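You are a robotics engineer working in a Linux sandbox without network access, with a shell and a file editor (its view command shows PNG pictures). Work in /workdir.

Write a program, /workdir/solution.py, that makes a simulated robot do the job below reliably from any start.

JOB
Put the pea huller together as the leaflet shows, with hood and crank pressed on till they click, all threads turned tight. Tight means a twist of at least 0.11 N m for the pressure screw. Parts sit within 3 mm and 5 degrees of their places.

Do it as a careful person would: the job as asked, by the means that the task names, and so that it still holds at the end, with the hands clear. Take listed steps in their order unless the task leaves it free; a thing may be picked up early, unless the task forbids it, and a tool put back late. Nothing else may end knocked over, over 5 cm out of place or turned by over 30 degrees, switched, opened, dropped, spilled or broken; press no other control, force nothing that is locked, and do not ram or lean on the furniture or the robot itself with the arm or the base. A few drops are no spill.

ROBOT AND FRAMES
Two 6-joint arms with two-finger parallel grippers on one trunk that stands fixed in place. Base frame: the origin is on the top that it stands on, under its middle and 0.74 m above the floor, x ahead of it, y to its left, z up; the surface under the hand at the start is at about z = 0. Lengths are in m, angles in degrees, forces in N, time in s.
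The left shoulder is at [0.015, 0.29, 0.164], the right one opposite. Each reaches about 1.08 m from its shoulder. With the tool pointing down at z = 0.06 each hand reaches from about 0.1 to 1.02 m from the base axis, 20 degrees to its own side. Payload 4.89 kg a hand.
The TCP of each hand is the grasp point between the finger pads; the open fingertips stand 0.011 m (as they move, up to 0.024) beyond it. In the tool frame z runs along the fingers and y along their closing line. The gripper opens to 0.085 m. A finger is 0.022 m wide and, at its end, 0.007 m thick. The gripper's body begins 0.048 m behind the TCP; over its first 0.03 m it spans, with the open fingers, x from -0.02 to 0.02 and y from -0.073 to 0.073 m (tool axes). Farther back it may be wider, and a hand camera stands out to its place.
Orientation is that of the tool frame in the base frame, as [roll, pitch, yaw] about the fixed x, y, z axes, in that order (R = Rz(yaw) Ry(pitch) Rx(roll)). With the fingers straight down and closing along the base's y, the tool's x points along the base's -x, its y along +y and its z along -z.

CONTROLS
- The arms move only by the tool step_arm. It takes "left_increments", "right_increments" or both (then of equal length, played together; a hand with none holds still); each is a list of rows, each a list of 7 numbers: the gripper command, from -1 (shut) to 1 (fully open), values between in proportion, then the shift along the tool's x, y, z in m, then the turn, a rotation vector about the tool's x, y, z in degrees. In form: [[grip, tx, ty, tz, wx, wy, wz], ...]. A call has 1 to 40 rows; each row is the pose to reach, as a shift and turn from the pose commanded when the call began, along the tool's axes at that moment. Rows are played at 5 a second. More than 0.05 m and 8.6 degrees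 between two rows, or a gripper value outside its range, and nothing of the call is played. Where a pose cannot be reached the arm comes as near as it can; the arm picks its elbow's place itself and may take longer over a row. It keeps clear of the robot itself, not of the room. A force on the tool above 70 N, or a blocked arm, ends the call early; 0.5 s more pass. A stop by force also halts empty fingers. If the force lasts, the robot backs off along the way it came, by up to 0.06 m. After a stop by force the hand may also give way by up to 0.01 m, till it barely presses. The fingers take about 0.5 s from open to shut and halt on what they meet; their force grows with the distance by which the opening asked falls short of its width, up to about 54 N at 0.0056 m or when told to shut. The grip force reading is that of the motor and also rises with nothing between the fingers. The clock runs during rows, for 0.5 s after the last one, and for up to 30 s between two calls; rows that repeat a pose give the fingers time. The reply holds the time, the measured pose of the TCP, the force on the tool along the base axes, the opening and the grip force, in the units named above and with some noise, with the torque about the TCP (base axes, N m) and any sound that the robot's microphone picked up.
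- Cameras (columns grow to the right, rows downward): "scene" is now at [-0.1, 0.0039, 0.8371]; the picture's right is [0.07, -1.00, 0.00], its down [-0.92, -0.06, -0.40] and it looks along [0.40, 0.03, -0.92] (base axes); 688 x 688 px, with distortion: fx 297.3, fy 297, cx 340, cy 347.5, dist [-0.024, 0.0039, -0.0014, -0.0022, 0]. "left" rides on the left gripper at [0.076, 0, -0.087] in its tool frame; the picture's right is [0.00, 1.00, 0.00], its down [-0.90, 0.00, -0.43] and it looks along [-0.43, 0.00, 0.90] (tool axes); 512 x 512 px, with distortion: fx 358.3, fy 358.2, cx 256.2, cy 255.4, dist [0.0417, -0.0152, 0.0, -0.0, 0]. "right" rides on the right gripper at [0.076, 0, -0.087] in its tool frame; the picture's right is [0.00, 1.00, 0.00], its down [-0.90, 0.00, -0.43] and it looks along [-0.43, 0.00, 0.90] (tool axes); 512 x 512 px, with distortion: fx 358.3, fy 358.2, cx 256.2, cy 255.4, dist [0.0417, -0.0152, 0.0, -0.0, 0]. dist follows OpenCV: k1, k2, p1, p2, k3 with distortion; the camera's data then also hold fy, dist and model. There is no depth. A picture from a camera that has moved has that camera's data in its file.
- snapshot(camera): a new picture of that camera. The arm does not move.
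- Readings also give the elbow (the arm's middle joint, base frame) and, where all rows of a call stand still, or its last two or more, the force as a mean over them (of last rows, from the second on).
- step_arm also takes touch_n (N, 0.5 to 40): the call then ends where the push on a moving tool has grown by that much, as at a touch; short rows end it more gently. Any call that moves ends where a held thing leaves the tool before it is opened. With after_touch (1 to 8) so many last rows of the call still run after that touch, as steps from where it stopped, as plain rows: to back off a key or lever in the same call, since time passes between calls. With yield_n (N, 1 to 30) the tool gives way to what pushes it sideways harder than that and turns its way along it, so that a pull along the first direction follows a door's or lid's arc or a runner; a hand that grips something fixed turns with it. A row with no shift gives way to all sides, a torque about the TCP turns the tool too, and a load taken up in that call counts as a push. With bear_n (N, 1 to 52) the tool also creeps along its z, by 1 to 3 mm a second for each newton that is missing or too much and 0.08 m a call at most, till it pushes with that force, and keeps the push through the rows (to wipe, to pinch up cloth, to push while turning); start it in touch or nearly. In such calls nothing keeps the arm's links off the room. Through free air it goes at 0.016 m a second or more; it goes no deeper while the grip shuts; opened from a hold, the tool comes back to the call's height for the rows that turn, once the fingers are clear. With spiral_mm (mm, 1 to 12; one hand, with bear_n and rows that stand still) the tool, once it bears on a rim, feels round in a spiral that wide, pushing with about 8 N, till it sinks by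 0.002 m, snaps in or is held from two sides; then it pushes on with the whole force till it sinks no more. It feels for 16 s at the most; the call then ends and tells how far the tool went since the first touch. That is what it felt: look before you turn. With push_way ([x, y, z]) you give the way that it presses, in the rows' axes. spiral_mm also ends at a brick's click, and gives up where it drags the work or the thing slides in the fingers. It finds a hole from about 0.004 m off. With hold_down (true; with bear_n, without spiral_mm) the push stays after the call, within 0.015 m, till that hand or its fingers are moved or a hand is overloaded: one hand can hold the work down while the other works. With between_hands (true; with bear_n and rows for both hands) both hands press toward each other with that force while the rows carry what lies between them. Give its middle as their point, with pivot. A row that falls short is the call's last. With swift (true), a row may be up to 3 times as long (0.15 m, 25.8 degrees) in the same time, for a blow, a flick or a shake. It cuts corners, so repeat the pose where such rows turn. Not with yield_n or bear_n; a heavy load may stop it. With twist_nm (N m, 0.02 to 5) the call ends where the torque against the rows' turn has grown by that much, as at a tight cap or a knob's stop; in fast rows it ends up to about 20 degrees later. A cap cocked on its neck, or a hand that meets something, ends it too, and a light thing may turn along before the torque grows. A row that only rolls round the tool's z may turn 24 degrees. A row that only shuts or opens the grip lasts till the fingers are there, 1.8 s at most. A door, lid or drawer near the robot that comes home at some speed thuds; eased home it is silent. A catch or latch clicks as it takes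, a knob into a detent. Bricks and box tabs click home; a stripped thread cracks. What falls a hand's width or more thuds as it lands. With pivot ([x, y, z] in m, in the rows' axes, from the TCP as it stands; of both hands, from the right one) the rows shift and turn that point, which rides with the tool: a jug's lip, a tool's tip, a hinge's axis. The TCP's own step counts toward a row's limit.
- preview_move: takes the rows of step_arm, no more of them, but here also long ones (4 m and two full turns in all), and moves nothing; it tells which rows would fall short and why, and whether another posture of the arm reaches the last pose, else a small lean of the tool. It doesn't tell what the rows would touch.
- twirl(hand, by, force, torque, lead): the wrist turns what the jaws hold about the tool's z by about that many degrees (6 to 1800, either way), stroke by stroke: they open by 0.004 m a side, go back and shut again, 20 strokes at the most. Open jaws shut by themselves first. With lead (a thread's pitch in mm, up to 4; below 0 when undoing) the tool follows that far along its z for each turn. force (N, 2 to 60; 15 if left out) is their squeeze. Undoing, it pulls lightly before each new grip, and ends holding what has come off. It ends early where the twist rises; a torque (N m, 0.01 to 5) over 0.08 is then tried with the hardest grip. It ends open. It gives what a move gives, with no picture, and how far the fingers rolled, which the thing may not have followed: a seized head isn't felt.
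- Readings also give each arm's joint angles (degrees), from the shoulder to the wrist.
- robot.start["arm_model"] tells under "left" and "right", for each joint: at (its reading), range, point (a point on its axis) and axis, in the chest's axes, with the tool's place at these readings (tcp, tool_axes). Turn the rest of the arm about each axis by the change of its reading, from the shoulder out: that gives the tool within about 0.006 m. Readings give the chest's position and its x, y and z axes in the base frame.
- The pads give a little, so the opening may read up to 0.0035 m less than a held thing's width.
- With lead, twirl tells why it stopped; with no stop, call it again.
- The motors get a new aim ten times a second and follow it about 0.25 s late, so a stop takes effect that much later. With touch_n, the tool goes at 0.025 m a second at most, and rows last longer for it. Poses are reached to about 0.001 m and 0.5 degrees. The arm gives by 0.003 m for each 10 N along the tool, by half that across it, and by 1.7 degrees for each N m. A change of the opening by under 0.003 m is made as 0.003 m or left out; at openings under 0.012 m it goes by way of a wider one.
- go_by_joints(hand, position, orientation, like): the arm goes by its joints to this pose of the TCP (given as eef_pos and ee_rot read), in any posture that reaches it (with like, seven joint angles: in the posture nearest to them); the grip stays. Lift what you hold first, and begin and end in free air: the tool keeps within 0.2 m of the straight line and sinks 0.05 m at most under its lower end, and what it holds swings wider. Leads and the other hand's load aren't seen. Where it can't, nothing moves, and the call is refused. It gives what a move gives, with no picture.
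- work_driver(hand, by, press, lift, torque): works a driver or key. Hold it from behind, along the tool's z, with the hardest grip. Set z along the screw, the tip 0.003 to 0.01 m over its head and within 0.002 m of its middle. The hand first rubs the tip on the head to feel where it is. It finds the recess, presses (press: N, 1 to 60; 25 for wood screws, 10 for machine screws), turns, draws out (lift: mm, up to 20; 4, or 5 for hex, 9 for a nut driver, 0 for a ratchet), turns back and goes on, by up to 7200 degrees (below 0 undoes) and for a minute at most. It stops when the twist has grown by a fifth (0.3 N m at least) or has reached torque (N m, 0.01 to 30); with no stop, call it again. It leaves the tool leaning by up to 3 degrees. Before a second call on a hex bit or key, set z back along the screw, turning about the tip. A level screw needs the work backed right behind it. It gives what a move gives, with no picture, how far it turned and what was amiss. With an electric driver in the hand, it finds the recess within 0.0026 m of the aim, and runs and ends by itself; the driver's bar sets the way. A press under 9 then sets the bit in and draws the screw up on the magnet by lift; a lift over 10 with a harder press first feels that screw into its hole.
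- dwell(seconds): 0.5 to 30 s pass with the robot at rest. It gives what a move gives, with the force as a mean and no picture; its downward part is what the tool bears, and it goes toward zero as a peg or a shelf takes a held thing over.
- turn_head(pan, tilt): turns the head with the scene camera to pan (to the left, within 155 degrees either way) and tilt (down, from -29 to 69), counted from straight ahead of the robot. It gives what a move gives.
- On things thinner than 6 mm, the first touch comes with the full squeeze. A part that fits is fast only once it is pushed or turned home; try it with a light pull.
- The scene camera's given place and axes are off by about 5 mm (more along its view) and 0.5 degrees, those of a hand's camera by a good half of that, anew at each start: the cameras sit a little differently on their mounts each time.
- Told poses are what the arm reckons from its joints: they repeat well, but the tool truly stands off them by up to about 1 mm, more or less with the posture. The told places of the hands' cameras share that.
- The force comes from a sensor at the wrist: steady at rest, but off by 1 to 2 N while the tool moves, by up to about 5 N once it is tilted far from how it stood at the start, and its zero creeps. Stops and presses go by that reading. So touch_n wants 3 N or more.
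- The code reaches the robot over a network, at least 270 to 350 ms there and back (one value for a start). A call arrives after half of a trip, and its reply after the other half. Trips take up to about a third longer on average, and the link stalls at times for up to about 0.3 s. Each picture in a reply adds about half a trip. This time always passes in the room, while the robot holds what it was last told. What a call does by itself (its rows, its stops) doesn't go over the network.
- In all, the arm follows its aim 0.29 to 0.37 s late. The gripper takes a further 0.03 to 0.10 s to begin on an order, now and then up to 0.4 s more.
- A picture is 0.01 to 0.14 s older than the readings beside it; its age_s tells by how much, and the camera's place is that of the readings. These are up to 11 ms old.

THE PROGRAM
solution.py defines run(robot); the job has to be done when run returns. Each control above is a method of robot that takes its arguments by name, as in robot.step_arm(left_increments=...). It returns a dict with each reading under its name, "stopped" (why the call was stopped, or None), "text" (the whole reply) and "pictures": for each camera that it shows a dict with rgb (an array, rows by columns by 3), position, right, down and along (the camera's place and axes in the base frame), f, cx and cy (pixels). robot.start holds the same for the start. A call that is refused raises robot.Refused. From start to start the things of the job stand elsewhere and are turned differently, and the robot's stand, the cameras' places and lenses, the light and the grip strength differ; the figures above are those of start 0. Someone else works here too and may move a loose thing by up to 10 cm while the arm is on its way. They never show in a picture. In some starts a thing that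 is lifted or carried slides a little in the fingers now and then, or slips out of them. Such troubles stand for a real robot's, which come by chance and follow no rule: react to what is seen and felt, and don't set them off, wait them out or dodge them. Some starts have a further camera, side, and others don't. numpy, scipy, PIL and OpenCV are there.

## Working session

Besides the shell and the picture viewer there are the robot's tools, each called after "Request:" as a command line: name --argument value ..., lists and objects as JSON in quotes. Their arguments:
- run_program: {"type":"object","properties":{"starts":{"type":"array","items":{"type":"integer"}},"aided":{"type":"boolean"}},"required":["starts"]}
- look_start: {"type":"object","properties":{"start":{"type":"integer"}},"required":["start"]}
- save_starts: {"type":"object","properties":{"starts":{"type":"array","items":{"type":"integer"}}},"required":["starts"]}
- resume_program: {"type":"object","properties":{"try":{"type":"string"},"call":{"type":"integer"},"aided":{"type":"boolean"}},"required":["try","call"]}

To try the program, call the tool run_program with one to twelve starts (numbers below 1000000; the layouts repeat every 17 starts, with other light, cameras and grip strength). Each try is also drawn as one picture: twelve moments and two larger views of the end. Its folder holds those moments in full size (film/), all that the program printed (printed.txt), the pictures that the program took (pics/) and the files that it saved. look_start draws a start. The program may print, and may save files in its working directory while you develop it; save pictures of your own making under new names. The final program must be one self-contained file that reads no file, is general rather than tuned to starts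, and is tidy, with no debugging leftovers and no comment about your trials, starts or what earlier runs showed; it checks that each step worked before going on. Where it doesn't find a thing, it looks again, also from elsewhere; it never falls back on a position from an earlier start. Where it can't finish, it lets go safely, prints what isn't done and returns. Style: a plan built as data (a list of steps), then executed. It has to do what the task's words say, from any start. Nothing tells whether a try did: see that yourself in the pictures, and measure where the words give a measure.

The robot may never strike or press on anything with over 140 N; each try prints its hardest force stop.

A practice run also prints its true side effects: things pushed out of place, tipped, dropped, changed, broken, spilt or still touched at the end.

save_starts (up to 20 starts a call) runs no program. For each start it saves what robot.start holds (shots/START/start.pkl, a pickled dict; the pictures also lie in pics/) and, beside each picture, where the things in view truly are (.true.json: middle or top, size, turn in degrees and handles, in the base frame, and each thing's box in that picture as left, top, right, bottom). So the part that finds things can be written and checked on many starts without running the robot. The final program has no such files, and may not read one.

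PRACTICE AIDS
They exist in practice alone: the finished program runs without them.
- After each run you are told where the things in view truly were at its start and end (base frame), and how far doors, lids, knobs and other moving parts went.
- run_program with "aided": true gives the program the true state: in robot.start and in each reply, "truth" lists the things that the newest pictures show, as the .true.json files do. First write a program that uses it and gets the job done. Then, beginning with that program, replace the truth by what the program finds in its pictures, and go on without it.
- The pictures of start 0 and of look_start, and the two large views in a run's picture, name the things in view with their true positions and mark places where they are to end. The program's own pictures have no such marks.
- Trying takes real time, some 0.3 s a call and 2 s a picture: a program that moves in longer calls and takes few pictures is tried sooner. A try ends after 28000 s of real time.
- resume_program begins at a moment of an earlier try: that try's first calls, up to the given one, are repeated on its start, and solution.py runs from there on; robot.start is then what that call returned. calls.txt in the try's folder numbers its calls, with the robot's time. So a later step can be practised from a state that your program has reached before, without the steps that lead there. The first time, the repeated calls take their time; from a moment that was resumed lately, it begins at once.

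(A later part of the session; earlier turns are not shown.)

View /workdir/tmp/a.jpg

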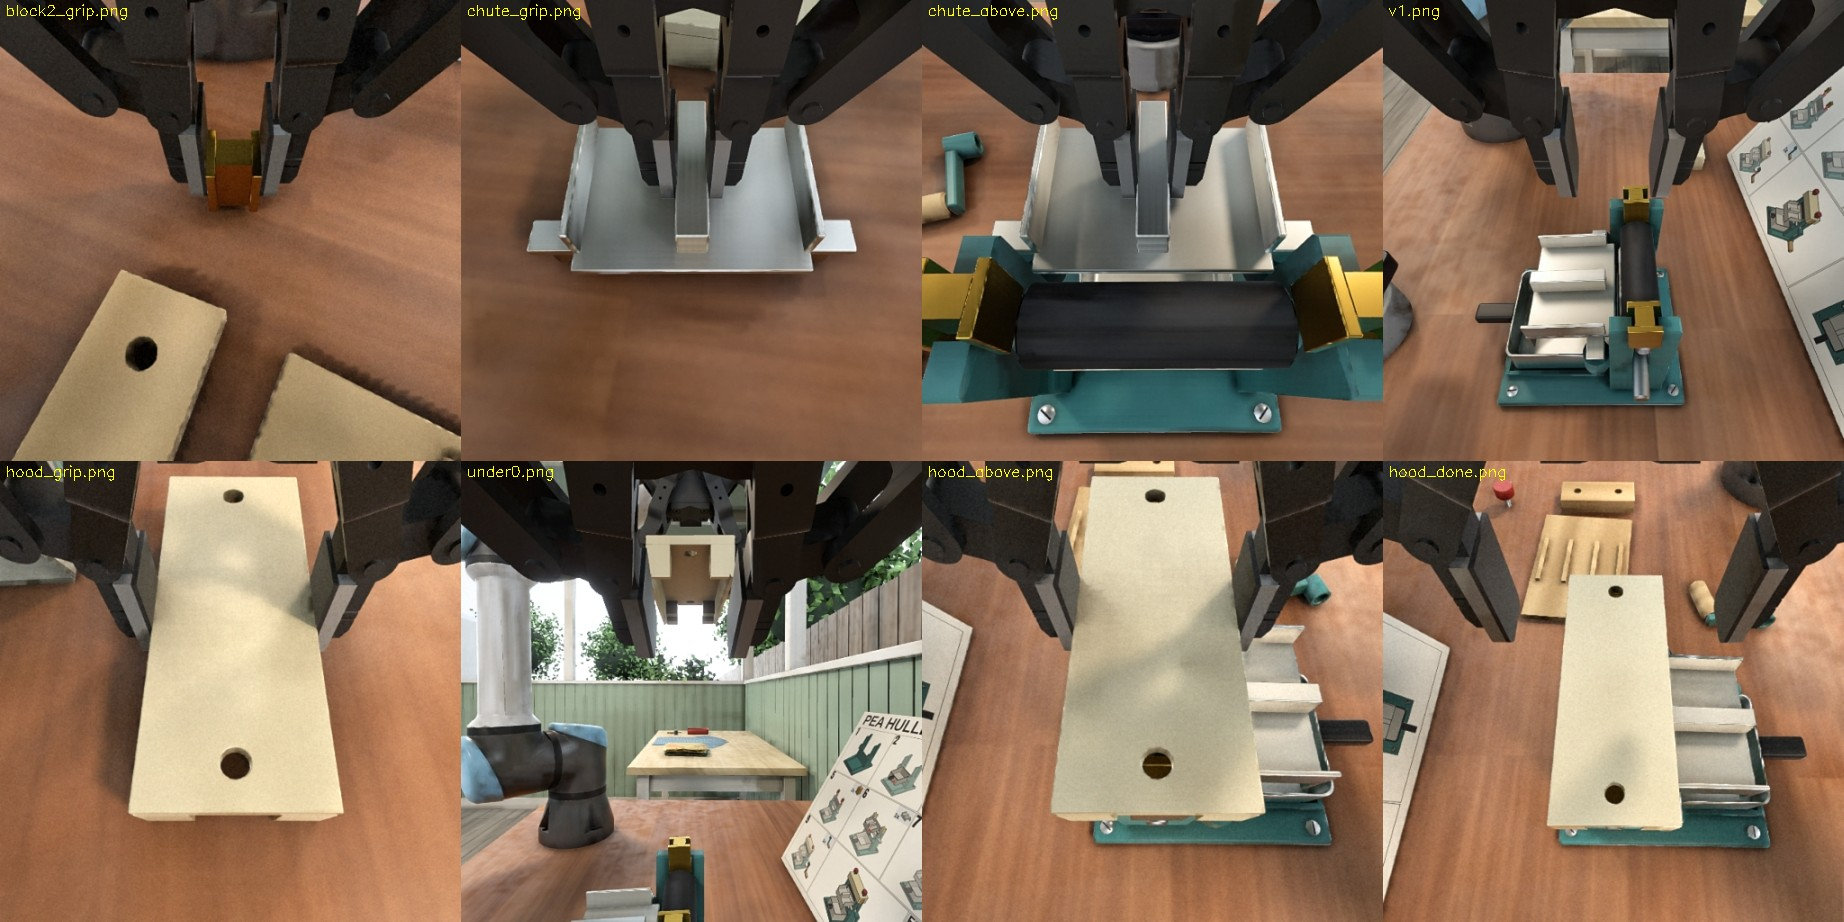

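```bash
cd /workdir && ls && ls dev runs && cat dev/geo.py && cat dev/lib1.py && cat dev/e6.py
```

```text
dev
pics
runs
shots
solution.py
start0
tmp
dev:
dimfit.py
e1.py
e2.py
e3.py
e4.py
e5.py
e6.py
f_frame.py
f_frame2.py
f_pads.py
f_parts.py
frame.fit
frame_left.fit
frame_right.fit
geo.py
lib0.py
lib1.py
mont.py
t1.py
tri.py

runs:
002_start0
003_start0
004_start0
005_start0
006_start0
007_start0
import numpy as np, cv2, pickle
from scipy.spatial.transform import Rotation
np.set_printoptions(precision=4, suppress=True, linewidth=160)
MM = 1e-3

def unit(v):
    return v / np.maximum(np.linalg.norm(v, axis=-1, keepdims=True), 1e-12)

def pose(p=(0, 0, 0), yaw=0.0, pitch=0.0, roll=0.0):
    T = np.eye(4)
    T[:3, :3] = Rotation.from_euler("xyz", [roll, pitch, yaw], degrees=True).as_matrix()
    T[:3, 3] = p
    return T

def twist(v):
    T = np.eye(4)
    T[:3, :3] = Rotation.from_rotvec(v[3:]).as_matrix()
    T[:3, 3] = v[:3]
    return T

def inv(T):
    return np.linalg.inv(T)

def apply(T, P):
    return np.asarray(P) @ T[:3, :3].T + T[:3, 3]

def yaw_of(T):
    return float(np.degrees(np.arctan2(T[1, 0], T[0, 0])))

class Solid:
    """A convex body between two polygons with the same number of corners (given in mm)."""
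    def __init__(self, lower, upper, drawn=True):
        a, b = np.array(lower, float) * MM, np.array(upper, float) * MM
        self.corners = np.vstack([a, b])
        self.drawn = drawn
        a2, b2 = np.roll(a, -1, 0), np.roll(b, -1, 0)
        normals = unit(np.vstack([np.cross(b2 - a, b - a2), np.cross(a, a2).sum(0), np.cross(b, b2).sum(0)]))
        anchors = np.vstack([a, a[0], b[0]])
        normals *= np.sign(np.sum(normals * (anchors - self.corners.mean(0)), 1))[:, None]
        self.normals, self.offsets = normals, np.sum(normals * anchors, 1)
        side, ones = normals[:-2], np.ones((len(a), 1))
        self.edges = (np.vstack([a, b, a]), np.vstack([a2, b2, b]), np.vstack([side, side, side]),
                      np.vstack([ones * normals[-2], ones * normals[-1], np.roll(side, 1, 0)]))

    def holds(self, P):
        return np.all(P @ self.normals.T < self.offsets, axis=1)

    def hides(self, eye, P):
        gap = self.offsets - self.normals @ eye
        rate = (P - eye) @ self.normals.T
        t = gap / np.where(np.abs(rate) < 1e-12, 1e-12, rate)
        enter = np.where(rate < 0, t, 0).max(1)
        leave = np.where(rate >= 0, t, 1).min(1)
        return enter < np.minimum(leave, 1)

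def rect(x0, x1, y0, y1, z):
    return [(x0, y0, z), (x1, y0, z), (x1, y1, z), (x0, y1, z)]

def box(x0, x1, y0, y1, z0, z1, drawn=True):
    return Solid(rect(x0, x1, y0, y1, z0), rect(x0, x1, y0, y1, z1), drawn)

def circle(centre, axis, radius, n=32):
    t = np.arange(n) * 2 * np.pi / n
    P = np.tile(np.array(centre, float), (n, 1))
    P[:, (axis + 1) % 3] += radius * np.cos(t)
    P[:, (axis + 2) % 3] += radius * np.sin(t)
    return P

def rod(centre, axis, radius, start, end, drawn=True):
    step = np.eye(3)[axis]
    ring = circle(centre, axis, radius)
    return Solid(ring + start * step, ring + end * step, drawn)

class Shape:
    def __init__(self, solids, marks=(), spacing=1.5, keep=None):
        self.solids = solids
        edges = [s.edges for s in solids if s.drawn]
        flat = [np.zeros(len(e[0]), bool) for e in edges]
        for loop, normal in marks:
            loop = np.array(loop, float) * MM
            n = np.tile(np.array(normal, float), (len(loop), 1))
            edges.append((loop, np.roll(loop, -1, 0), n, n))
            flat.append(np.ones(len(loop), bool))
        A, B, n1, n2 = (np.vstack(c) for c in zip(*edges))
        length = np.linalg.norm(B - A, axis=1)
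        count = np.ceil(length / (spacing * MM) - 0.0137).astype(int).clip(1)
        if keep is not None: count, keep = keep
        which = np.repeat(np.arange(len(A)), count)
        part = (np.arange(len(which)) - np.repeat(np.cumsum(count) - count, count) + 0.5) / count[which]
        P = A[which] + (B - A)[which] * part[:, None]
        n1, n2, flat = n1[which], n2[which], np.concatenate(flat)[which]
        sharp = flat | (np.sum(n1 * n2, 1) < 0.8)
        filled = [self.holds(P + 1e-4 * unit(d)) for d in (n1 - n2, n2 - n1, n1 + n2)]
        seam = sharp & ~flat & (filled[0] != filled[1]) & ~filled[2]
        if keep is None:
            keep = ~seam & ~(filled[0] & filled[1] & filled[2])
        self.keep = (count, keep)
        out = np.where((filled[2] & filled[0])[:, None], n2 - n1, np.where((filled[2] & filled[1])[:, None], n1 - n2, n1 + n2))
        self.P, self.n1, self.n2, self.sharp = P[keep], n1[keep], n2[keep], sharp[keep]
        self.out = unit(out)[keep]
        self.along = unit(B - A)[which][keep]
        self.size = (length / count)[which][keep]

    def holds(self, P):
        return np.any([s.holds(P) for s in self.solids], axis=0)

    def hides(self, eye, P):
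        return np.any([s.hides(eye, P) for s in self.solids], axis=0)

    def outline(self, eye):
        f1, f2 = (np.sum((eye - self.P) * n, 1) > 0 for n in (self.n1, self.n2))
        idx = np.flatnonzero((f1 != f2) | (self.sharp & f1))
        return idx[~self.hides(eye, self.P[idx] + 2e-4 * self.out[idx])]

class View:
    def __init__(self, pic):
        self.rgb = pic["rgb"]
        self.told = np.eye(4)
        self.told[:3] = np.array([pic["right"], pic["down"], pic["along"], pic["position"]], float).T
        self.told[:3, :3] = Rotation.from_matrix(self.told[:3, :3]).as_matrix()
        self.T = self.told.copy()
        self.f = np.array([pic["f"], pic.get("fy", pic["f"])])
        self.c = np.array([pic["cx"], pic["cy"]])
        self.dist = np.array(pic.get("dist", np.zeros(5)), float)
        img = np.log(cv2.GaussianBlur(self.rgb.astype(np.float32), (0, 0), 0.7) + 12)
        self.tone = cv2.transform(img, np.array([[.33, .34, .33], [1, -1, 0], [0, .8, -.8]], np.float32))

    def pixels(self, C):
        q = C[..., :2] / np.maximum(C[..., 2:], 1e-3)
        q = q.clip(-2, 2)
        x, y = q[..., 0], q[..., 1]
        k1, k2, p1, p2, k3 = self.dist
        r = np.minimum(x * x + y * y, 3.0)
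        g = 1 + r * (k1 + r * (k2 + r * k3))
        return np.stack([x * g + 2 * p1 * x * y + p2 * (r + 2 * x * x), y * g + p1 * (r + 2 * y * y) + 2 * p2 * x * y], -1) * self.f + self.c

    def project(self, P):
        return self.pixels(apply(inv(self.T), P))

    def inside(self, uv, margin=3):
        return np.all((uv > margin) & (uv < np.array(self.rgb.shape[1::-1]) - 1 - margin), -1)

    def profiles(self, uv, normal, reach):
        s = np.arange(-reach - 0.5, reach + 0.75, 0.5)
        along = normal[:, ::-1] * (1, -1)
        grid = uv[:, None] + s[None, :, None] * normal[:, None]
        prof = sum(cv2.remap(self.tone, (grid + k * along[:, None]).astype(np.float32), None, cv2.INTER_LINEAR, borderMode=cv2.BORDER_REPLICATE) for k in (-1.5, 0, 1.5)) / 3
        return s[1:-1], np.linalg.norm(prof[:, 2:] - prof[:, :-2], axis=2)

def edge_offsets(view, uv, normal, reach):
    s, g = view.profiles(uv, normal, reach + 1)
    peak = np.zeros_like(g, bool)
    peak[:, 1:-1] = (g[:, 1:-1] >= g[:, :-2]) & (g[:, 1:-1] > g[:, 2:])
    k = np.argmax(peak * np.sqrt(g) * np.exp(-0.5 * (s / reach) ** 2), 1).clip(1, len(s) - 2)
    i = np.arange(len(g))
    a, b, c = g[i, k - 1], g[i, k], g[i, k + 1]
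    return s[k] + 0.25 * ((a - c) / np.minimum(a - 2 * b + c, -1e-6)).clip(-1, 1), b * peak[i, k]
DOWN = np.diag([-1.0, 1.0, -1.0, 1.0])
BASE = {'left': np.array([0.06, 0.42]), 'right': np.array([0.06, -0.42])}
def tool(p, look=0.0, lean=0.0): return pose(p, look, -lean) @ DOWN
def wrap(a): return (a + 180) % 360 - 180
class Arm:
    def __init__(s, robot, h):
        s.r, s.h = robot, h; s.take(robot.start)
        s.g = -1.0 if s.squeeze > 5 else min(1.0, s.width / 0.0425 - 1)
    def take(s, r):
        s.last = r; h = s.h
        s.T = pose(r[h + '_eef_pos'], *r[h + '_ee_rot'][::-1]); s.width = r[h + '_gripper_width']; s.squeeze = r[h + '_gripper_force']
        s.F = np.array(r[h + '_wrist_force']); s.M = np.array(r[h + '_moment'])
    def rows(s, path):
        rows = []; prev = np.zeros(3)
        for T in path:
            D = inv(s.T) @ T; w = Rotation.from_matrix(D[:3, :3]).as_rotvec(degrees=True); n = np.linalg.norm(w)
            if n > 1 and np.linalg.norm(w - 360 * w / n - prev) < np.linalg.norm(w - prev): w = w - 360 * w / n
            prev = w; rows.append([float(v) for v in (s.g, *D[:3, 3], *w)])
        return rows
    def report(s, tag, T=None):
        r = s.last
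        extra = [l for l in r['text'].split('\n') if not l.startswith(('left_', 'right_', 'clock', 'chest', 'head', 'left joints', 'right joints'))]
        e = '' if T is None else f'err {np.round((s.T[:3,3]-T[:3,3])*1000,1)} {np.round(Rotation.from_matrix(s.T[:3,:3]@T[:3,:3].T).as_rotvec(degrees=True),1)}'
        print(f"{r['clock']:.0f} {tag} {s.h[0]} {np.round(s.T[:3,3]*1000,1)} {e} F {s.F} M {s.M} w {s.width*1000:.1f} {s.squeeze}", extra or '')
    def play(s, path, tag='', **kw):
        s.take(s.r.step_arm(**{s.h + '_increments': s.rows(path)}, **kw))
        if tag: s.report(tag, path[-1])
    def line(s, T, step=0.04, hold=1, tag='line', **kw):
        D = inv(s.T) @ T; w = Rotation.from_matrix(D[:3, :3]).as_rotvec()
        n = int(max(np.linalg.norm(D[:3, 3]) / step, np.degrees(np.linalg.norm(w)) / 8)) + 1
        s.play([s.T @ twist(np.r_[D[:3, 3], w] * k / n) for k in range(1, n + 1)] + [T] * hold, tag, **kw)
    def shift(s, d, **kw): s.line(pose(np.array(d) * MM) @ s.T, **kw)
    def exact(s, T, tag='exact'):
        s.line(T, tag=''); s.line(T, tag=tag)
    def jaws(s, w, n=3):
        s.g = -1.0 if w <= 0 else min(1.0, w / 42.5 - 1); s.play([s.T] * n, 'jaws')
    def travel(s, T):
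        h = s.h; p0, p = s.T[:3, 3], T[:3, 3]
        d0, d1 = p0[:2] - BASE[h], p[:2] - BASE[h]
        a0, a1 = np.degrees(np.arctan2(d0[1], d0[0])), np.degrees(np.arctan2(d1[1], d1[0]))
        r0, r1 = np.hypot(*d0), np.hypot(*d1); sg = 1 if h == 'left' else -1
        h0, h1 = a0 + sg * np.degrees(np.arcsin(min(1, 0.134 / r0))), a1 + sg * np.degrees(np.arcsin(min(1, 0.134 / r1)))
        e0, e1 = [Rotation.from_matrix((X @ DOWN)[:3, :3]).as_euler('xyz', degrees=True) for X in (s.T, T)]
        e0[2] = h0 + wrap(e0[2] - h0); e1[2] = h1 + wrap(e1[2] - h1)
        t = np.linspace(0, 1, 400); a = np.radians(a0 + (a1 - a0) * t)
        r = np.minimum(r0 + (r1 - r0) * t, (max(p0[0], p[0], 0.38) - 0.06) / np.maximum(np.cos(a), 1e-3))
        X = np.c_[BASE[h][0] + r * np.cos(a), BASE[h][1] + r * np.sin(a), p0[2] + (p[2] - p0[2]) * t]
        cost = np.r_[0, np.cumsum(np.maximum(np.linalg.norm(np.diff(X, axis=0), axis=1) / 0.04, max(np.linalg.norm(e1 - e0), abs(a1 - a0)) / 399 / 7.5))] + 1e-6 * t
        n = int(cost[-1]) + 1
        path = [pose([np.interp(u, t, c) for c in X.T], *(e0 + (e1 - e0) * u)[::-1]) @ DOWN for u in np.interp(np.arange(1, n + 1) / n * cost[-1], cost, t)]
        while path:
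            s.play(path[:20], '' if path[20:] else 'travel'); path = path[20:]
    def park(s):
        sg = 1 if s.h == 'left' else -1
        s.travel(tool([-0.27, sg * 0.78, 0.38], sg * 140))
    def snap(s, name, cam=None):
        cam = cam or s.h
        r = s.r.snapshot(camera=cam); pic = r['pictures'][cam]
        pickle.dump({'pic': pic, 'truth': r.get('truth'), 'read': {k: v for k, v in s.last.items() if k != 'pictures'}}, open(name + '.pkl', 'wb'))
        cv2.imwrite(name + '.png', pic['rgb'][:, :, ::-1])
def up(T, z): T = T.copy(); T[2, 3] = z; return T
def mm(*a): return np.array(a, float) * MM
def pick(a, G, w, name, z=0.22):
    a.g = w / 42.5 - 1
    a.travel(up(G, z)); a.line(pose(mm(0, 0, 40)) @ G, tag=''); a.line(pose(mm(0, 0, 40)) @ G, tag=''); a.snap(name + '_pre'); a.line(G, step=0.015); a.jaws(0); a.snap(name + '_grip')
    a.shift((0, 0, 30), step=0.01); a.line(up(G, z)); a.snap(name + '_held')
def seat(a, P, name, above, over=4, touch=8):
    a.travel(up(P, 0.22)); a.exact(pose(mm(0, 0, above)) @ P); a.snap(name + '_above')
    a.line(pose(mm(0, 0, -over)) @ P, step=0.003, touch_n=touch, tag='seat'); a.snap(name + '_seat')
def leave(a, w, name):
    a.jaws(w); a.line(up(a.T, 0.22), step=0.02); a.snap(name + '_done')
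F = pose((0.2909, -0.0002, 0))
def run(robot):
    L, R = Arm(robot, 'left'), Arm(robot, 'right')
    g = tool(mm(0, 0, 39), 0)
    pick(L, pose((0.213, -0.363, 0), 21 - 180) @ g, 45, 'block2', 0.2)
    seat(L, F @ pose(mm(0, 57, 116)) @ g, 'block2', 25); leave(L, 34, 'block2')
    L.park()
    g = tool(mm(-24, 0, 47.5), 180)
    pick(R, pose((0.2436, 0.3469, 0), 187.5) @ g, 40, 'chute', 0.2)
    seat(R, F @ pose(mm(-34, 0, 68)) @ g, 'chute', 24); leave(R, 30, 'chute')
    R.travel(tool([0.27, -0.05, 0.27], 90, 15)); R.snap('v1')
    R.travel(tool([0.3, -0.3, 0.3], 90, 0))
    g = tool(mm(0, 0, 28), -90)
    pick(L, pose((0.3924, 0.3425, 0), -4.16) @ g, 76, 'hood')
    L.travel(tool([0.3, 0.0, 0.40], -90))
    for k, (p, look, lean) in enumerate((([0.3, -0.16, 0.33], 90, 65), ([0.27, -0.15, 0.33], 75, 65))):
        R.travel(tool(p, look, lean)); R.snap(f'under{k}')
    R.travel(tool([0.3, -0.35, 0.3], 90, 0))
    P = F @ pose(mm(0, 0, 122)) @ g
    L.travel(up(P, 0.22)); L.exact(pose(mm(0, 0, 30)) @ P); L.snap('hood_above')
    L.line(P, step=0.002, touch_n=6, tag='seat'); L.snap('hood_seat')
    for k in range(14):
        L.shift((0, 0, -1.5), hold=2)
        if L.F[2] > 50: break
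    L.snap('hood_press'); leave(L, 76, 'hood')
```

```bash
cd /workdir && cat dev/dimfit.py && cat dev/f_frame.py && cat dev/f_parts.py && cat dev/f_pads.py && cat dev/mont.py && cat dev/e5.py
```

```text
from geo import *
import os
def loadv(f):
    d=pickle.load(open(f,'rb')); v=View(d['pic']); v.name=os.path.basename(f); v.read=d.get('read'); v.truth=d.get('truth'); return v
def finger_mask(uv):
    u=np.abs(uv[:,0]-256); return (uv[:,1]>305)&(u>110)|(uv[:,1]>480)
def fit(build, dims, free, views, T, mount, posefree=(0,1,5), mountfree=False, reaches=(6,4,3,2,2,1.5,1.5), verbose=True):
    dims=dict(dims); T=T.copy(); mount=mount.copy()
    for reach in reaches:
        sh=build(dims); alt=[]
        for k in free:
            d=dict(dims); d[k]+=1e-3; alt.append(build(d,sh.keep).P)
        JJ=[];rr=[];ww=[]
        for v in views:
            v.T=v.told@mount
            M=inv(v.T)@T
            idx=sh.outline(inv(M)[:3,3]); uv=v.pixels(apply(M,sh.P[idx]))
            ok=v.inside(uv,6)&~finger_mask(uv)&(apply(M,sh.P[idx])[:,2]>0.03); idx=idx[ok]; uv=uv[ok]
            if len(idx)==0: continue
            t=v.pixels(apply(M,sh.P[idx]+1e-4*sh.along[idx]))-uv; L=np.linalg.norm(t,axis=1)/1e-4*sh.size[idx]; n=unit(t)[:,::-1]*(1,-1)
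            r,g=edge_offsets(v,uv,n,reach)
            cols=[np.sum((v.pixels(apply(M,a[idx]))-uv)*n,1)/1e-3 for a in alt]
            for k in posefree: cols.append(np.sum((v.pixels(apply(M@twist(np.eye(6)[k]*1e-6),sh.P[idx]))-uv)*n,1)/1e-3)
            if mountfree:
                for k in range(6): cols.append(np.sum((v.pixels(apply(inv(twist(np.eye(6)[k]*1e-6))@M,sh.P[idx]))-uv)*n,1)/1e-3)
            JJ.append(np.array(cols).T); rr.append(r); ww.append(np.minimum(g/0.08,1)**2*np.minimum(L,3)/3)
        J=np.vstack(JJ); r=np.concatenate(rr); w0=np.concatenate(ww); x=np.zeros(J.shape[1])
        for it in range(10):
            e=r-J@x; w=w0/(1+(e/(0.3*reach))**2)
            H=J.T@(J*w[:,None])+np.eye(len(x))*0.3; x=np.linalg.solve(H,J.T@(w*r))
        for i,k in enumerate(free): dims[k]+=x[i]
        p=np.zeros(6); p[list(posefree)]=x[len(free):len(free)+len(posefree)]*1e-3; T=T@twist(p)
        if mountfree: mount=mount@twist(x[-6:]*1e-3)
    for v in views: v.T=v.told@mount
    sd=np.sqrt(np.diag(np.linalg.inv(H)))
    if verbose:
        print({k:f'{dims[k]:.2f}+-{sd[i]:.2f}' for i,k in enumerate(free)})
        print('pose',T[:3,3],Rotation.from_matrix(T[:3,:3]).as_euler('xyz',degrees=True),'mount',mount[:3,3]*1000,Rotation.from_matrix(mount[:3,:3]).as_rotvec(degrees=True),'rms',np.sqrt(np.sum(w*e*e)/np.sum(w)))
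    return dims,T,mount
def draw(v, items, scale=2, crop=None, gain=1.3, flip=True):
    img=cv2.resize(np.clip(v.rgb[:,:,::-1]*gain,0,255).astype(np.uint8),None,fx=scale,fy=scale,interpolation=cv2.INTER_CUBIC)
    allp=[]
    for sh,T in items:
        M=inv(v.T)@T; idx=sh.outline(inv(M)[:3,3]); uv=v.pixels(apply(M,sh.P[idx])); allp.append(uv)
        for p in (uv+0.5)*scale-0.5: cv2.circle(img,(int(round(p[0]*8)),int(round(p[1]*8))),7,(255,0,255),-1,cv2.LINE_AA,3)
    if crop:
        uv=np.vstack(allp); c=(uv.min(0)+uv.max(0))/2*scale
        img=cv2.getRectSubPix(img,crop,(float(int(c[0]))+0.5,float(int(c[1]))+0.5))
    return np.ascontiguousarray(img[::-1,::-1]) if flip else img
def sheet(ims,out,cols=3):
    ims=list(ims)
    while len(ims)%cols: ims.append(ims[0]*0)
    cv2.imwrite(out,np.vstack([np.hstack(ims[r:r+cols]) for r in range(0,len(ims),cols)]),[1,90])
from dimfit import *
D=dict(bx0=-125,bx1=45,by=74,bz=8,py0=49,py1=63,px=22,sw=6,sb=74,ch=132,top=135,cx=1.5,cy=1.5,sx=-34,sy=56,sr=11,sz0=70,sz1=85,hr=4,rx0=-120,rx1=-117,ry0=47,ry1=50,rz=13,rxe=-30,wx0=-20,wx1=-16,wz=50,scx=-113,scy=63,scr=5,scx2=35)
def build(d,keep=None):
    g=type('D',(),d)
    S=[box(g.bx0,g.bx1,-g.by,g.by,0,g.bz),box(g.wx0,g.wx1,-g.py0,g.py0,g.bz,g.wz),box(g.rx0,g.rx1,-g.ry1,g.ry1,g.bz,g.rz)];M=[]
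    for s in (1,-1):
        S+=[box(-g.px,g.px,s*g.py0,s*g.py1,g.bz,g.sb),rod((g.sx,s*g.sy,0),2,g.sr,g.sz0,g.sz1),box(g.rx1,g.rxe,s*g.ry0,s*g.ry1,g.bz,g.rz)]
        M+=[(circle((g.sx,s*g.sy,g.sz1),2,g.hr,16),(0,0,1)),(circle((g.scx,s*g.scy,g.bz+.5),2,g.scr,16),(0,0,1)),(circle((g.scx2,s*g.scy,g.bz+.5),2,g.scr,16),(0,0,1))]
        for t in (1,-1):
            S+=[box(t*g.sw,t*g.px,s*g.py0,s*g.py1,g.sb,g.ch),Solid(rect(t*g.sw,t*g.px,s*g.py0,s*g.py1,g.ch),rect(t*(g.sw+g.cx),t*(g.px-g.cx),s*(g.py0+g.cy),s*(g.py1-g.cy),g.top))]
    return Shape(S,M,keep=keep)
if __name__=='__main__':
    V=[loadv(f'../runs/003_start0/frame{k:02d}.pkl') for k in range(6)]
    T=pose((0.291,-0.0005,0)); mount=np.eye(4)
    d,T,mount=fit(build,D,[],V,T,mount,mountfree=True,reaches=(6,4,3))
    d,T,mount=fit(build,D,[k for k in D if k not in('cx','cy','ch')],V,T,mount,mountfree=True,reaches=(6,5,4,3,3,2,2,2,1.5,1.5))
    pickle.dump((d,T,mount),open('frame.fit','wb'))
    sheet([draw(v,[(build(d),T)],2.2,(680,760)) for v in V],'../tmp/a.jpg')
from dimfit import *
import glob,sys
MR=pickle.load(open('frame_right.fit','rb'))[2]; ML=pickle.load(open('frame_left.fit','rb'))[2]
def G(d): return type('D',(),d)
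def rrect(x,y,r,z,n=4):
    return [(sx*(x-r)+r*np.cos(a),sy*(y-r)+r*np.sin(a),z) for q,(sx,sy) in enumerate(((1,1),(-1,1),(-1,-1),(1,-1))) for a in (q+np.linspace(0,1,n))*np.pi/2]
def pan(d,keep=None):
    g=G(d); return Shape([Solid(rrect(g.x0,g.y0,g.r,0),rrect(g.x,g.y,g.r,g.h)),box(g.hx,-g.x+1,-g.hy,g.hy,g.hz0,g.hz1)],[(rrect(g.x-g.t,g.y-g.t,g.r-g.t,g.h),(0,0,1))],keep=keep)
def hood(d,keep=None):
    g=G(d); return Shape([box(-g.x,g.x,-g.y,g.y,g.cz,g.h)]+[box(s*g.cx,s*g.x,-g.y,g.y,0,g.cz) for s in(1,-1)],[(circle((0,s*g.hy,g.h),2,g.hr,16),(0,0,1)) for s in(1,-1)],keep=keep)
def chute(d,keep=None):
    g=G(d); S=[box(g.x0,g.x1,-g.y,g.y,g.z0,g.z1),box(g.x0,g.rx1,-g.ry,g.ry,g.z1,g.rz),box(g.x0,g.x0+g.kt,-g.y,g.y,g.kz,g.z0)]
    for s in(1,-1): S+=[box(g.x0,g.wx1,s*g.wy,s*g.y,g.z1,g.wz),box(-g.ex,g.ex,s*g.y,s*g.ey,g.ez0,g.ez1),rod((0,s*57,0),2,g.pr,g.pz,g.ez0)]
    return Shape(S,keep=keep)
def roller(d,keep=None):
    g=G(d); return Shape([rod((0,0,0),1,g.r,-g.y,g.y),rod((0,0,0),1,g.cr,-g.cy,g.cy),rod((0,0,0),1,g.sr,g.y0,g.y1)],keep=keep)
def block(d,keep=None):
    g=G(d); return Shape([box(-g.wx,g.wx,-g.wy,g.wy,0,g.h)]+[box(-g.x,g.x,s*g.wy,s*g.y,0,g.h) for s in(1,-1)],keep=keep,spacing=1)
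def screw(d,keep=None):
    g=G(d); return Shape([rod((0,0,0),2,g.r,g.z,g.h),rod((0,0,0),2,g.sr,0,g.z)],keep=keep)
def crank(d,keep=None):
    g=G(d); return Shape([rod((0,0,0),1,g.r,-g.l,0),box(0,g.ax,g.ay0,g.ay1,-g.az,g.az),rod((g.hx,0,0),1,g.hr,g.hy0,g.hy1)],[(circle((0,0,0),1,g.br,16),(0,1,0))],keep=keep)
r3='../runs/003_start0/'; r4='../runs/004_start0/'
J=dict(
pan=(pan,dict(x=50,y=46,x0=49,y0=45,r=7,h=36,t=2,hx=-88,hy=8,hz0=22,hz1=33),pose((0.265,0.1613,0),4),r3+'pan*.pkl',ML,(0,1,5),['t']),
hood=(hood,dict(x=28,y=70,h=26,cz=20,cx=13,hy=57,hr=4),pose((0.392,0.342,0),-4),r3+'hood*.pkl',ML,(0,1,5),[]),
chute=(chute,dict(x0=-55,x1=13,y=44,z0=17,z1=20,rx1=6,ry=6,rz=37,kt=3,kz=0,wx1=6,wy=42,wz=37,ex=7,ey=64,ez0=17,ez1=21,pr=3.5,pz=0),pose((0.243,0.3467,0),188),r4+'ch0[1-7].pkl',MR,(0,1,4,5),[]),
white=(roller,dict(r=15,y=47,cr=9,cy=50,sr=6,y0=-90,y1=66),pose((0.2998,-0.238,0.023),-4),r3+'roll*.pkl',MR,(0,1,2,5),[]),
black=(roller,dict(r=15,y=47,cr=9,cy=50,sr=6,y0=-66,y1=66),pose((0.364,-0.243,0.023),-4),r3+'roll*.pkl',MR,(0,1,2,5),[]),
block=(block,dict(wx=6,wy=6.5,h=30,x=10.5,y=11),pose((0.428,-0.282,0),69),r3+'small*.pkl',MR,(0,1,5),[]),
screw=(screw,dict(r=13,z=15,h=28,sr=4),pose((0.441,-0.356,0)),r3+'small*.pkl',MR,(0,1),[]),
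crank=(crank,dict(r=10,l=24,ax=61,ay0=-25,ay1=-18,az=6,hx=55,hr=9,hy0=-70,hy1=-26,br=6),pose((0.123,-0.149,0.010),15),r3+'crank*.pkl',MR,(0,1,2,4,5),[]))
if __name__!="__main__": sys.argv=[0]; J0=J; J={}
ims=[]
for n in (sys.argv[1:] or J):
    b,D,T,pat,mount,pf,fix=J[n]; V=[loadv(f) for f in sorted(glob.glob(pat))]; print(n)
    d,T,_=fit(b,D,[],V,T,mount,posefree=pf,reaches=(8,6,4),verbose=False)
    d,T,_=fit(b,D,[k for k in D if k not in fix],V,T,mount,posefree=pf,reaches=(5,4,3,3,2,2,2,1.5))
    sc={'block':3.5,'screw':3.5,'crank':2,'chute':2}.get(n,1.4)
    ims+=[draw(v,[(b(d),T)],sc,(480,400)) for v in (V[1],V[-1] if n!='chute' else V[3])]
if ims: sheet(ims,'../tmp/a.jpg',4)
import dimfit
from dimfit import *
dimfit.finger_mask=lambda uv: np.zeros(len(uv),bool)
MR=pickle.load(open('frame_right.fit','rb'))[2]
CAM=pose((0.0764,0,-0.0866),90,0,-25.5)
def pads(d,keep=None):
    g=type('D',(),d); sh=Shape([box(-11,11,s*g.w+g.o,s*(g.w+g.t)+g.o,g.tip-g.l,g.tip) for s in(1,-1)],keep=keep,spacing=1)
    full=sh.outline
    sh.outline=lambda eye: (lambda i: i[sh.P[i,0]>0.0109])(full(eye))
    return sh
ims=[]
for k,(w,tip) in enumerate(((64.1,18),(42,22),(30,23),(21.3,24),(10.1,24),(0,24),(84.8,11))):
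    v=loadv(f'../runs/004_start0/grip{k}.pkl'); T=v.told@inv(CAM)
    D=dict(w=w/2,t=6.5,tip=tip,l=37.5,o=0)
    d,_,_=fit(pads,D,list(D),[v],T,MR,posefree=(),reaches=(8,6,4,3,2,2),verbose=False); print(w,{a:round(float(b),2) for a,b in d.items()})
    ims.append(draw(v,[(pads(d),T)],1.5,None,2.0,False)[400:700])
sheet(ims[::2],'../tmp/a.jpg',2)
import sys, cv2, numpy as np, glob, os
def mont(files, out, cols=3, flip=True, scale=1.0, gain=1.0, crop=None):
    ims=[]
    for f in files:
        i=cv2.imread(f)
        if crop: i=i[crop[1]:crop[3],crop[0]:crop[2]]
        if flip: i=i[::-1,::-1]
        i=np.clip(i*gain,0,255).astype(np.uint8)
        i=cv2.resize(i,None,fx=scale,fy=scale,interpolation=cv2.INTER_CUBIC if scale>=1 else cv2.INTER_AREA)
        cv2.putText(i,os.path.basename(f),(5,15),0,0.5,(0,255,255),1)
        ims.append(i)
    H=max(i.shape[0] for i in ims); W=max(i.shape[1] for i in ims)
    ims=[cv2.copyMakeBorder(i,0,H-i.shape[0],0,W-i.shape[1],0) for i in ims]
    while len(ims)%cols: ims.append(ims[0]*0)
    cv2.imwrite(out,np.vstack([np.hstack(ims[r:r+cols]) for r in range(0,len(ims),cols)]),[1,90])
if __name__=='__main__':
    import argparse
    a=argparse.ArgumentParser(); a.add_argument('files',nargs='+'); a.add_argument('-o',default='tmp/m.jpg'); a.add_argument('-c',type=int,default=3); a.add_argument('-s',type=float,default=1); a.add_argument('-g',type=float,default=1); a.add_argument('--noflip',action='store_true'); a.add_argument('--crop',type=int,nargs=4)
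    a=a.parse_args(); mont(a.files,a.o,a.c,not a.noflip,a.s,a.g,a.crop)
def run(robot):
    L, R = Arm(robot, 'left'), Arm(robot, 'right')
    R.park()
    g = tool(mm(-71, 0, 39), 0)
    pick(L, pose((0.2658, 0.1618, 0), 4.13) @ g, 45, 'pan')
    P = F @ pose(mm(-67.7, 0, 8)) @ g
    L.travel(up(pose(mm(-15, 0, 0)) @ P, 0.22)); L.line(pose(mm(-15, 0, 18)) @ P); L.exact(pose(mm(0, 0, 16)) @ P); L.snap('pan_above')
    L.line(pose(mm(0, 0, -4)) @ P, step=0.002, touch_n=5, tag='seat'); L.snap('pan_seat'); leave(L, 40, 'pan')
    L.park()
    g = tool(mm(0, 0, 16), 90)
    pick(R, pose((0.3014, -0.2382, 0.023), -4.5) @ g, 50, 'white')
    seat(R, F @ pose(mm(0, 0, 81)) @ g, 'white', 68); leave(R, 44, 'white')
    pick(R, pose((0.3648, -0.2433, 0.023), -4.8) @ g, 50, 'black')
    seat(R, F @ pose(mm(0, 0, 111)) @ g, 'black', 38); leave(R, 44, 'black')
    g = tool(mm(0, 0, 39), 0)
    pick(R, pose((0.4281, -0.2825, 0), 69.5) @ g, 45, 'block1')
    seat(R, F @ pose(mm(0, -57, 117)) @ g, 'block1', 25); leave(R, 34, 'block1')
    R.park()
    g = tool(mm(0, 0, 39), 0)
    pick(L, pose((0.213, -0.363, 0), 21 - 180) @ g, 45, 'block2')
    seat(L, F @ pose(mm(0, 57, 117)) @ g, 'block2', 25); leave(L, 34, 'block2')
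    L.park()
    g = tool(mm(-24, 0, 47.5), 180)
    pick(R, pose((0.2436, 0.3469, 0), 187.5) @ g, 40, 'chute', 0.2)
    seat(R, F @ pose(mm(-34, 0, 68)) @ g, 'chute', 24); leave(R, 30, 'chute')
    R.travel(tool([0.27, -0.05, 0.3], 90, 15)); R.snap('v1')
    R.park()
    g = tool(mm(0, 0, 28), -90)
    pick(L, pose((0.3924, 0.3425, 0), -4.16) @ g, 76, 'hood')
```

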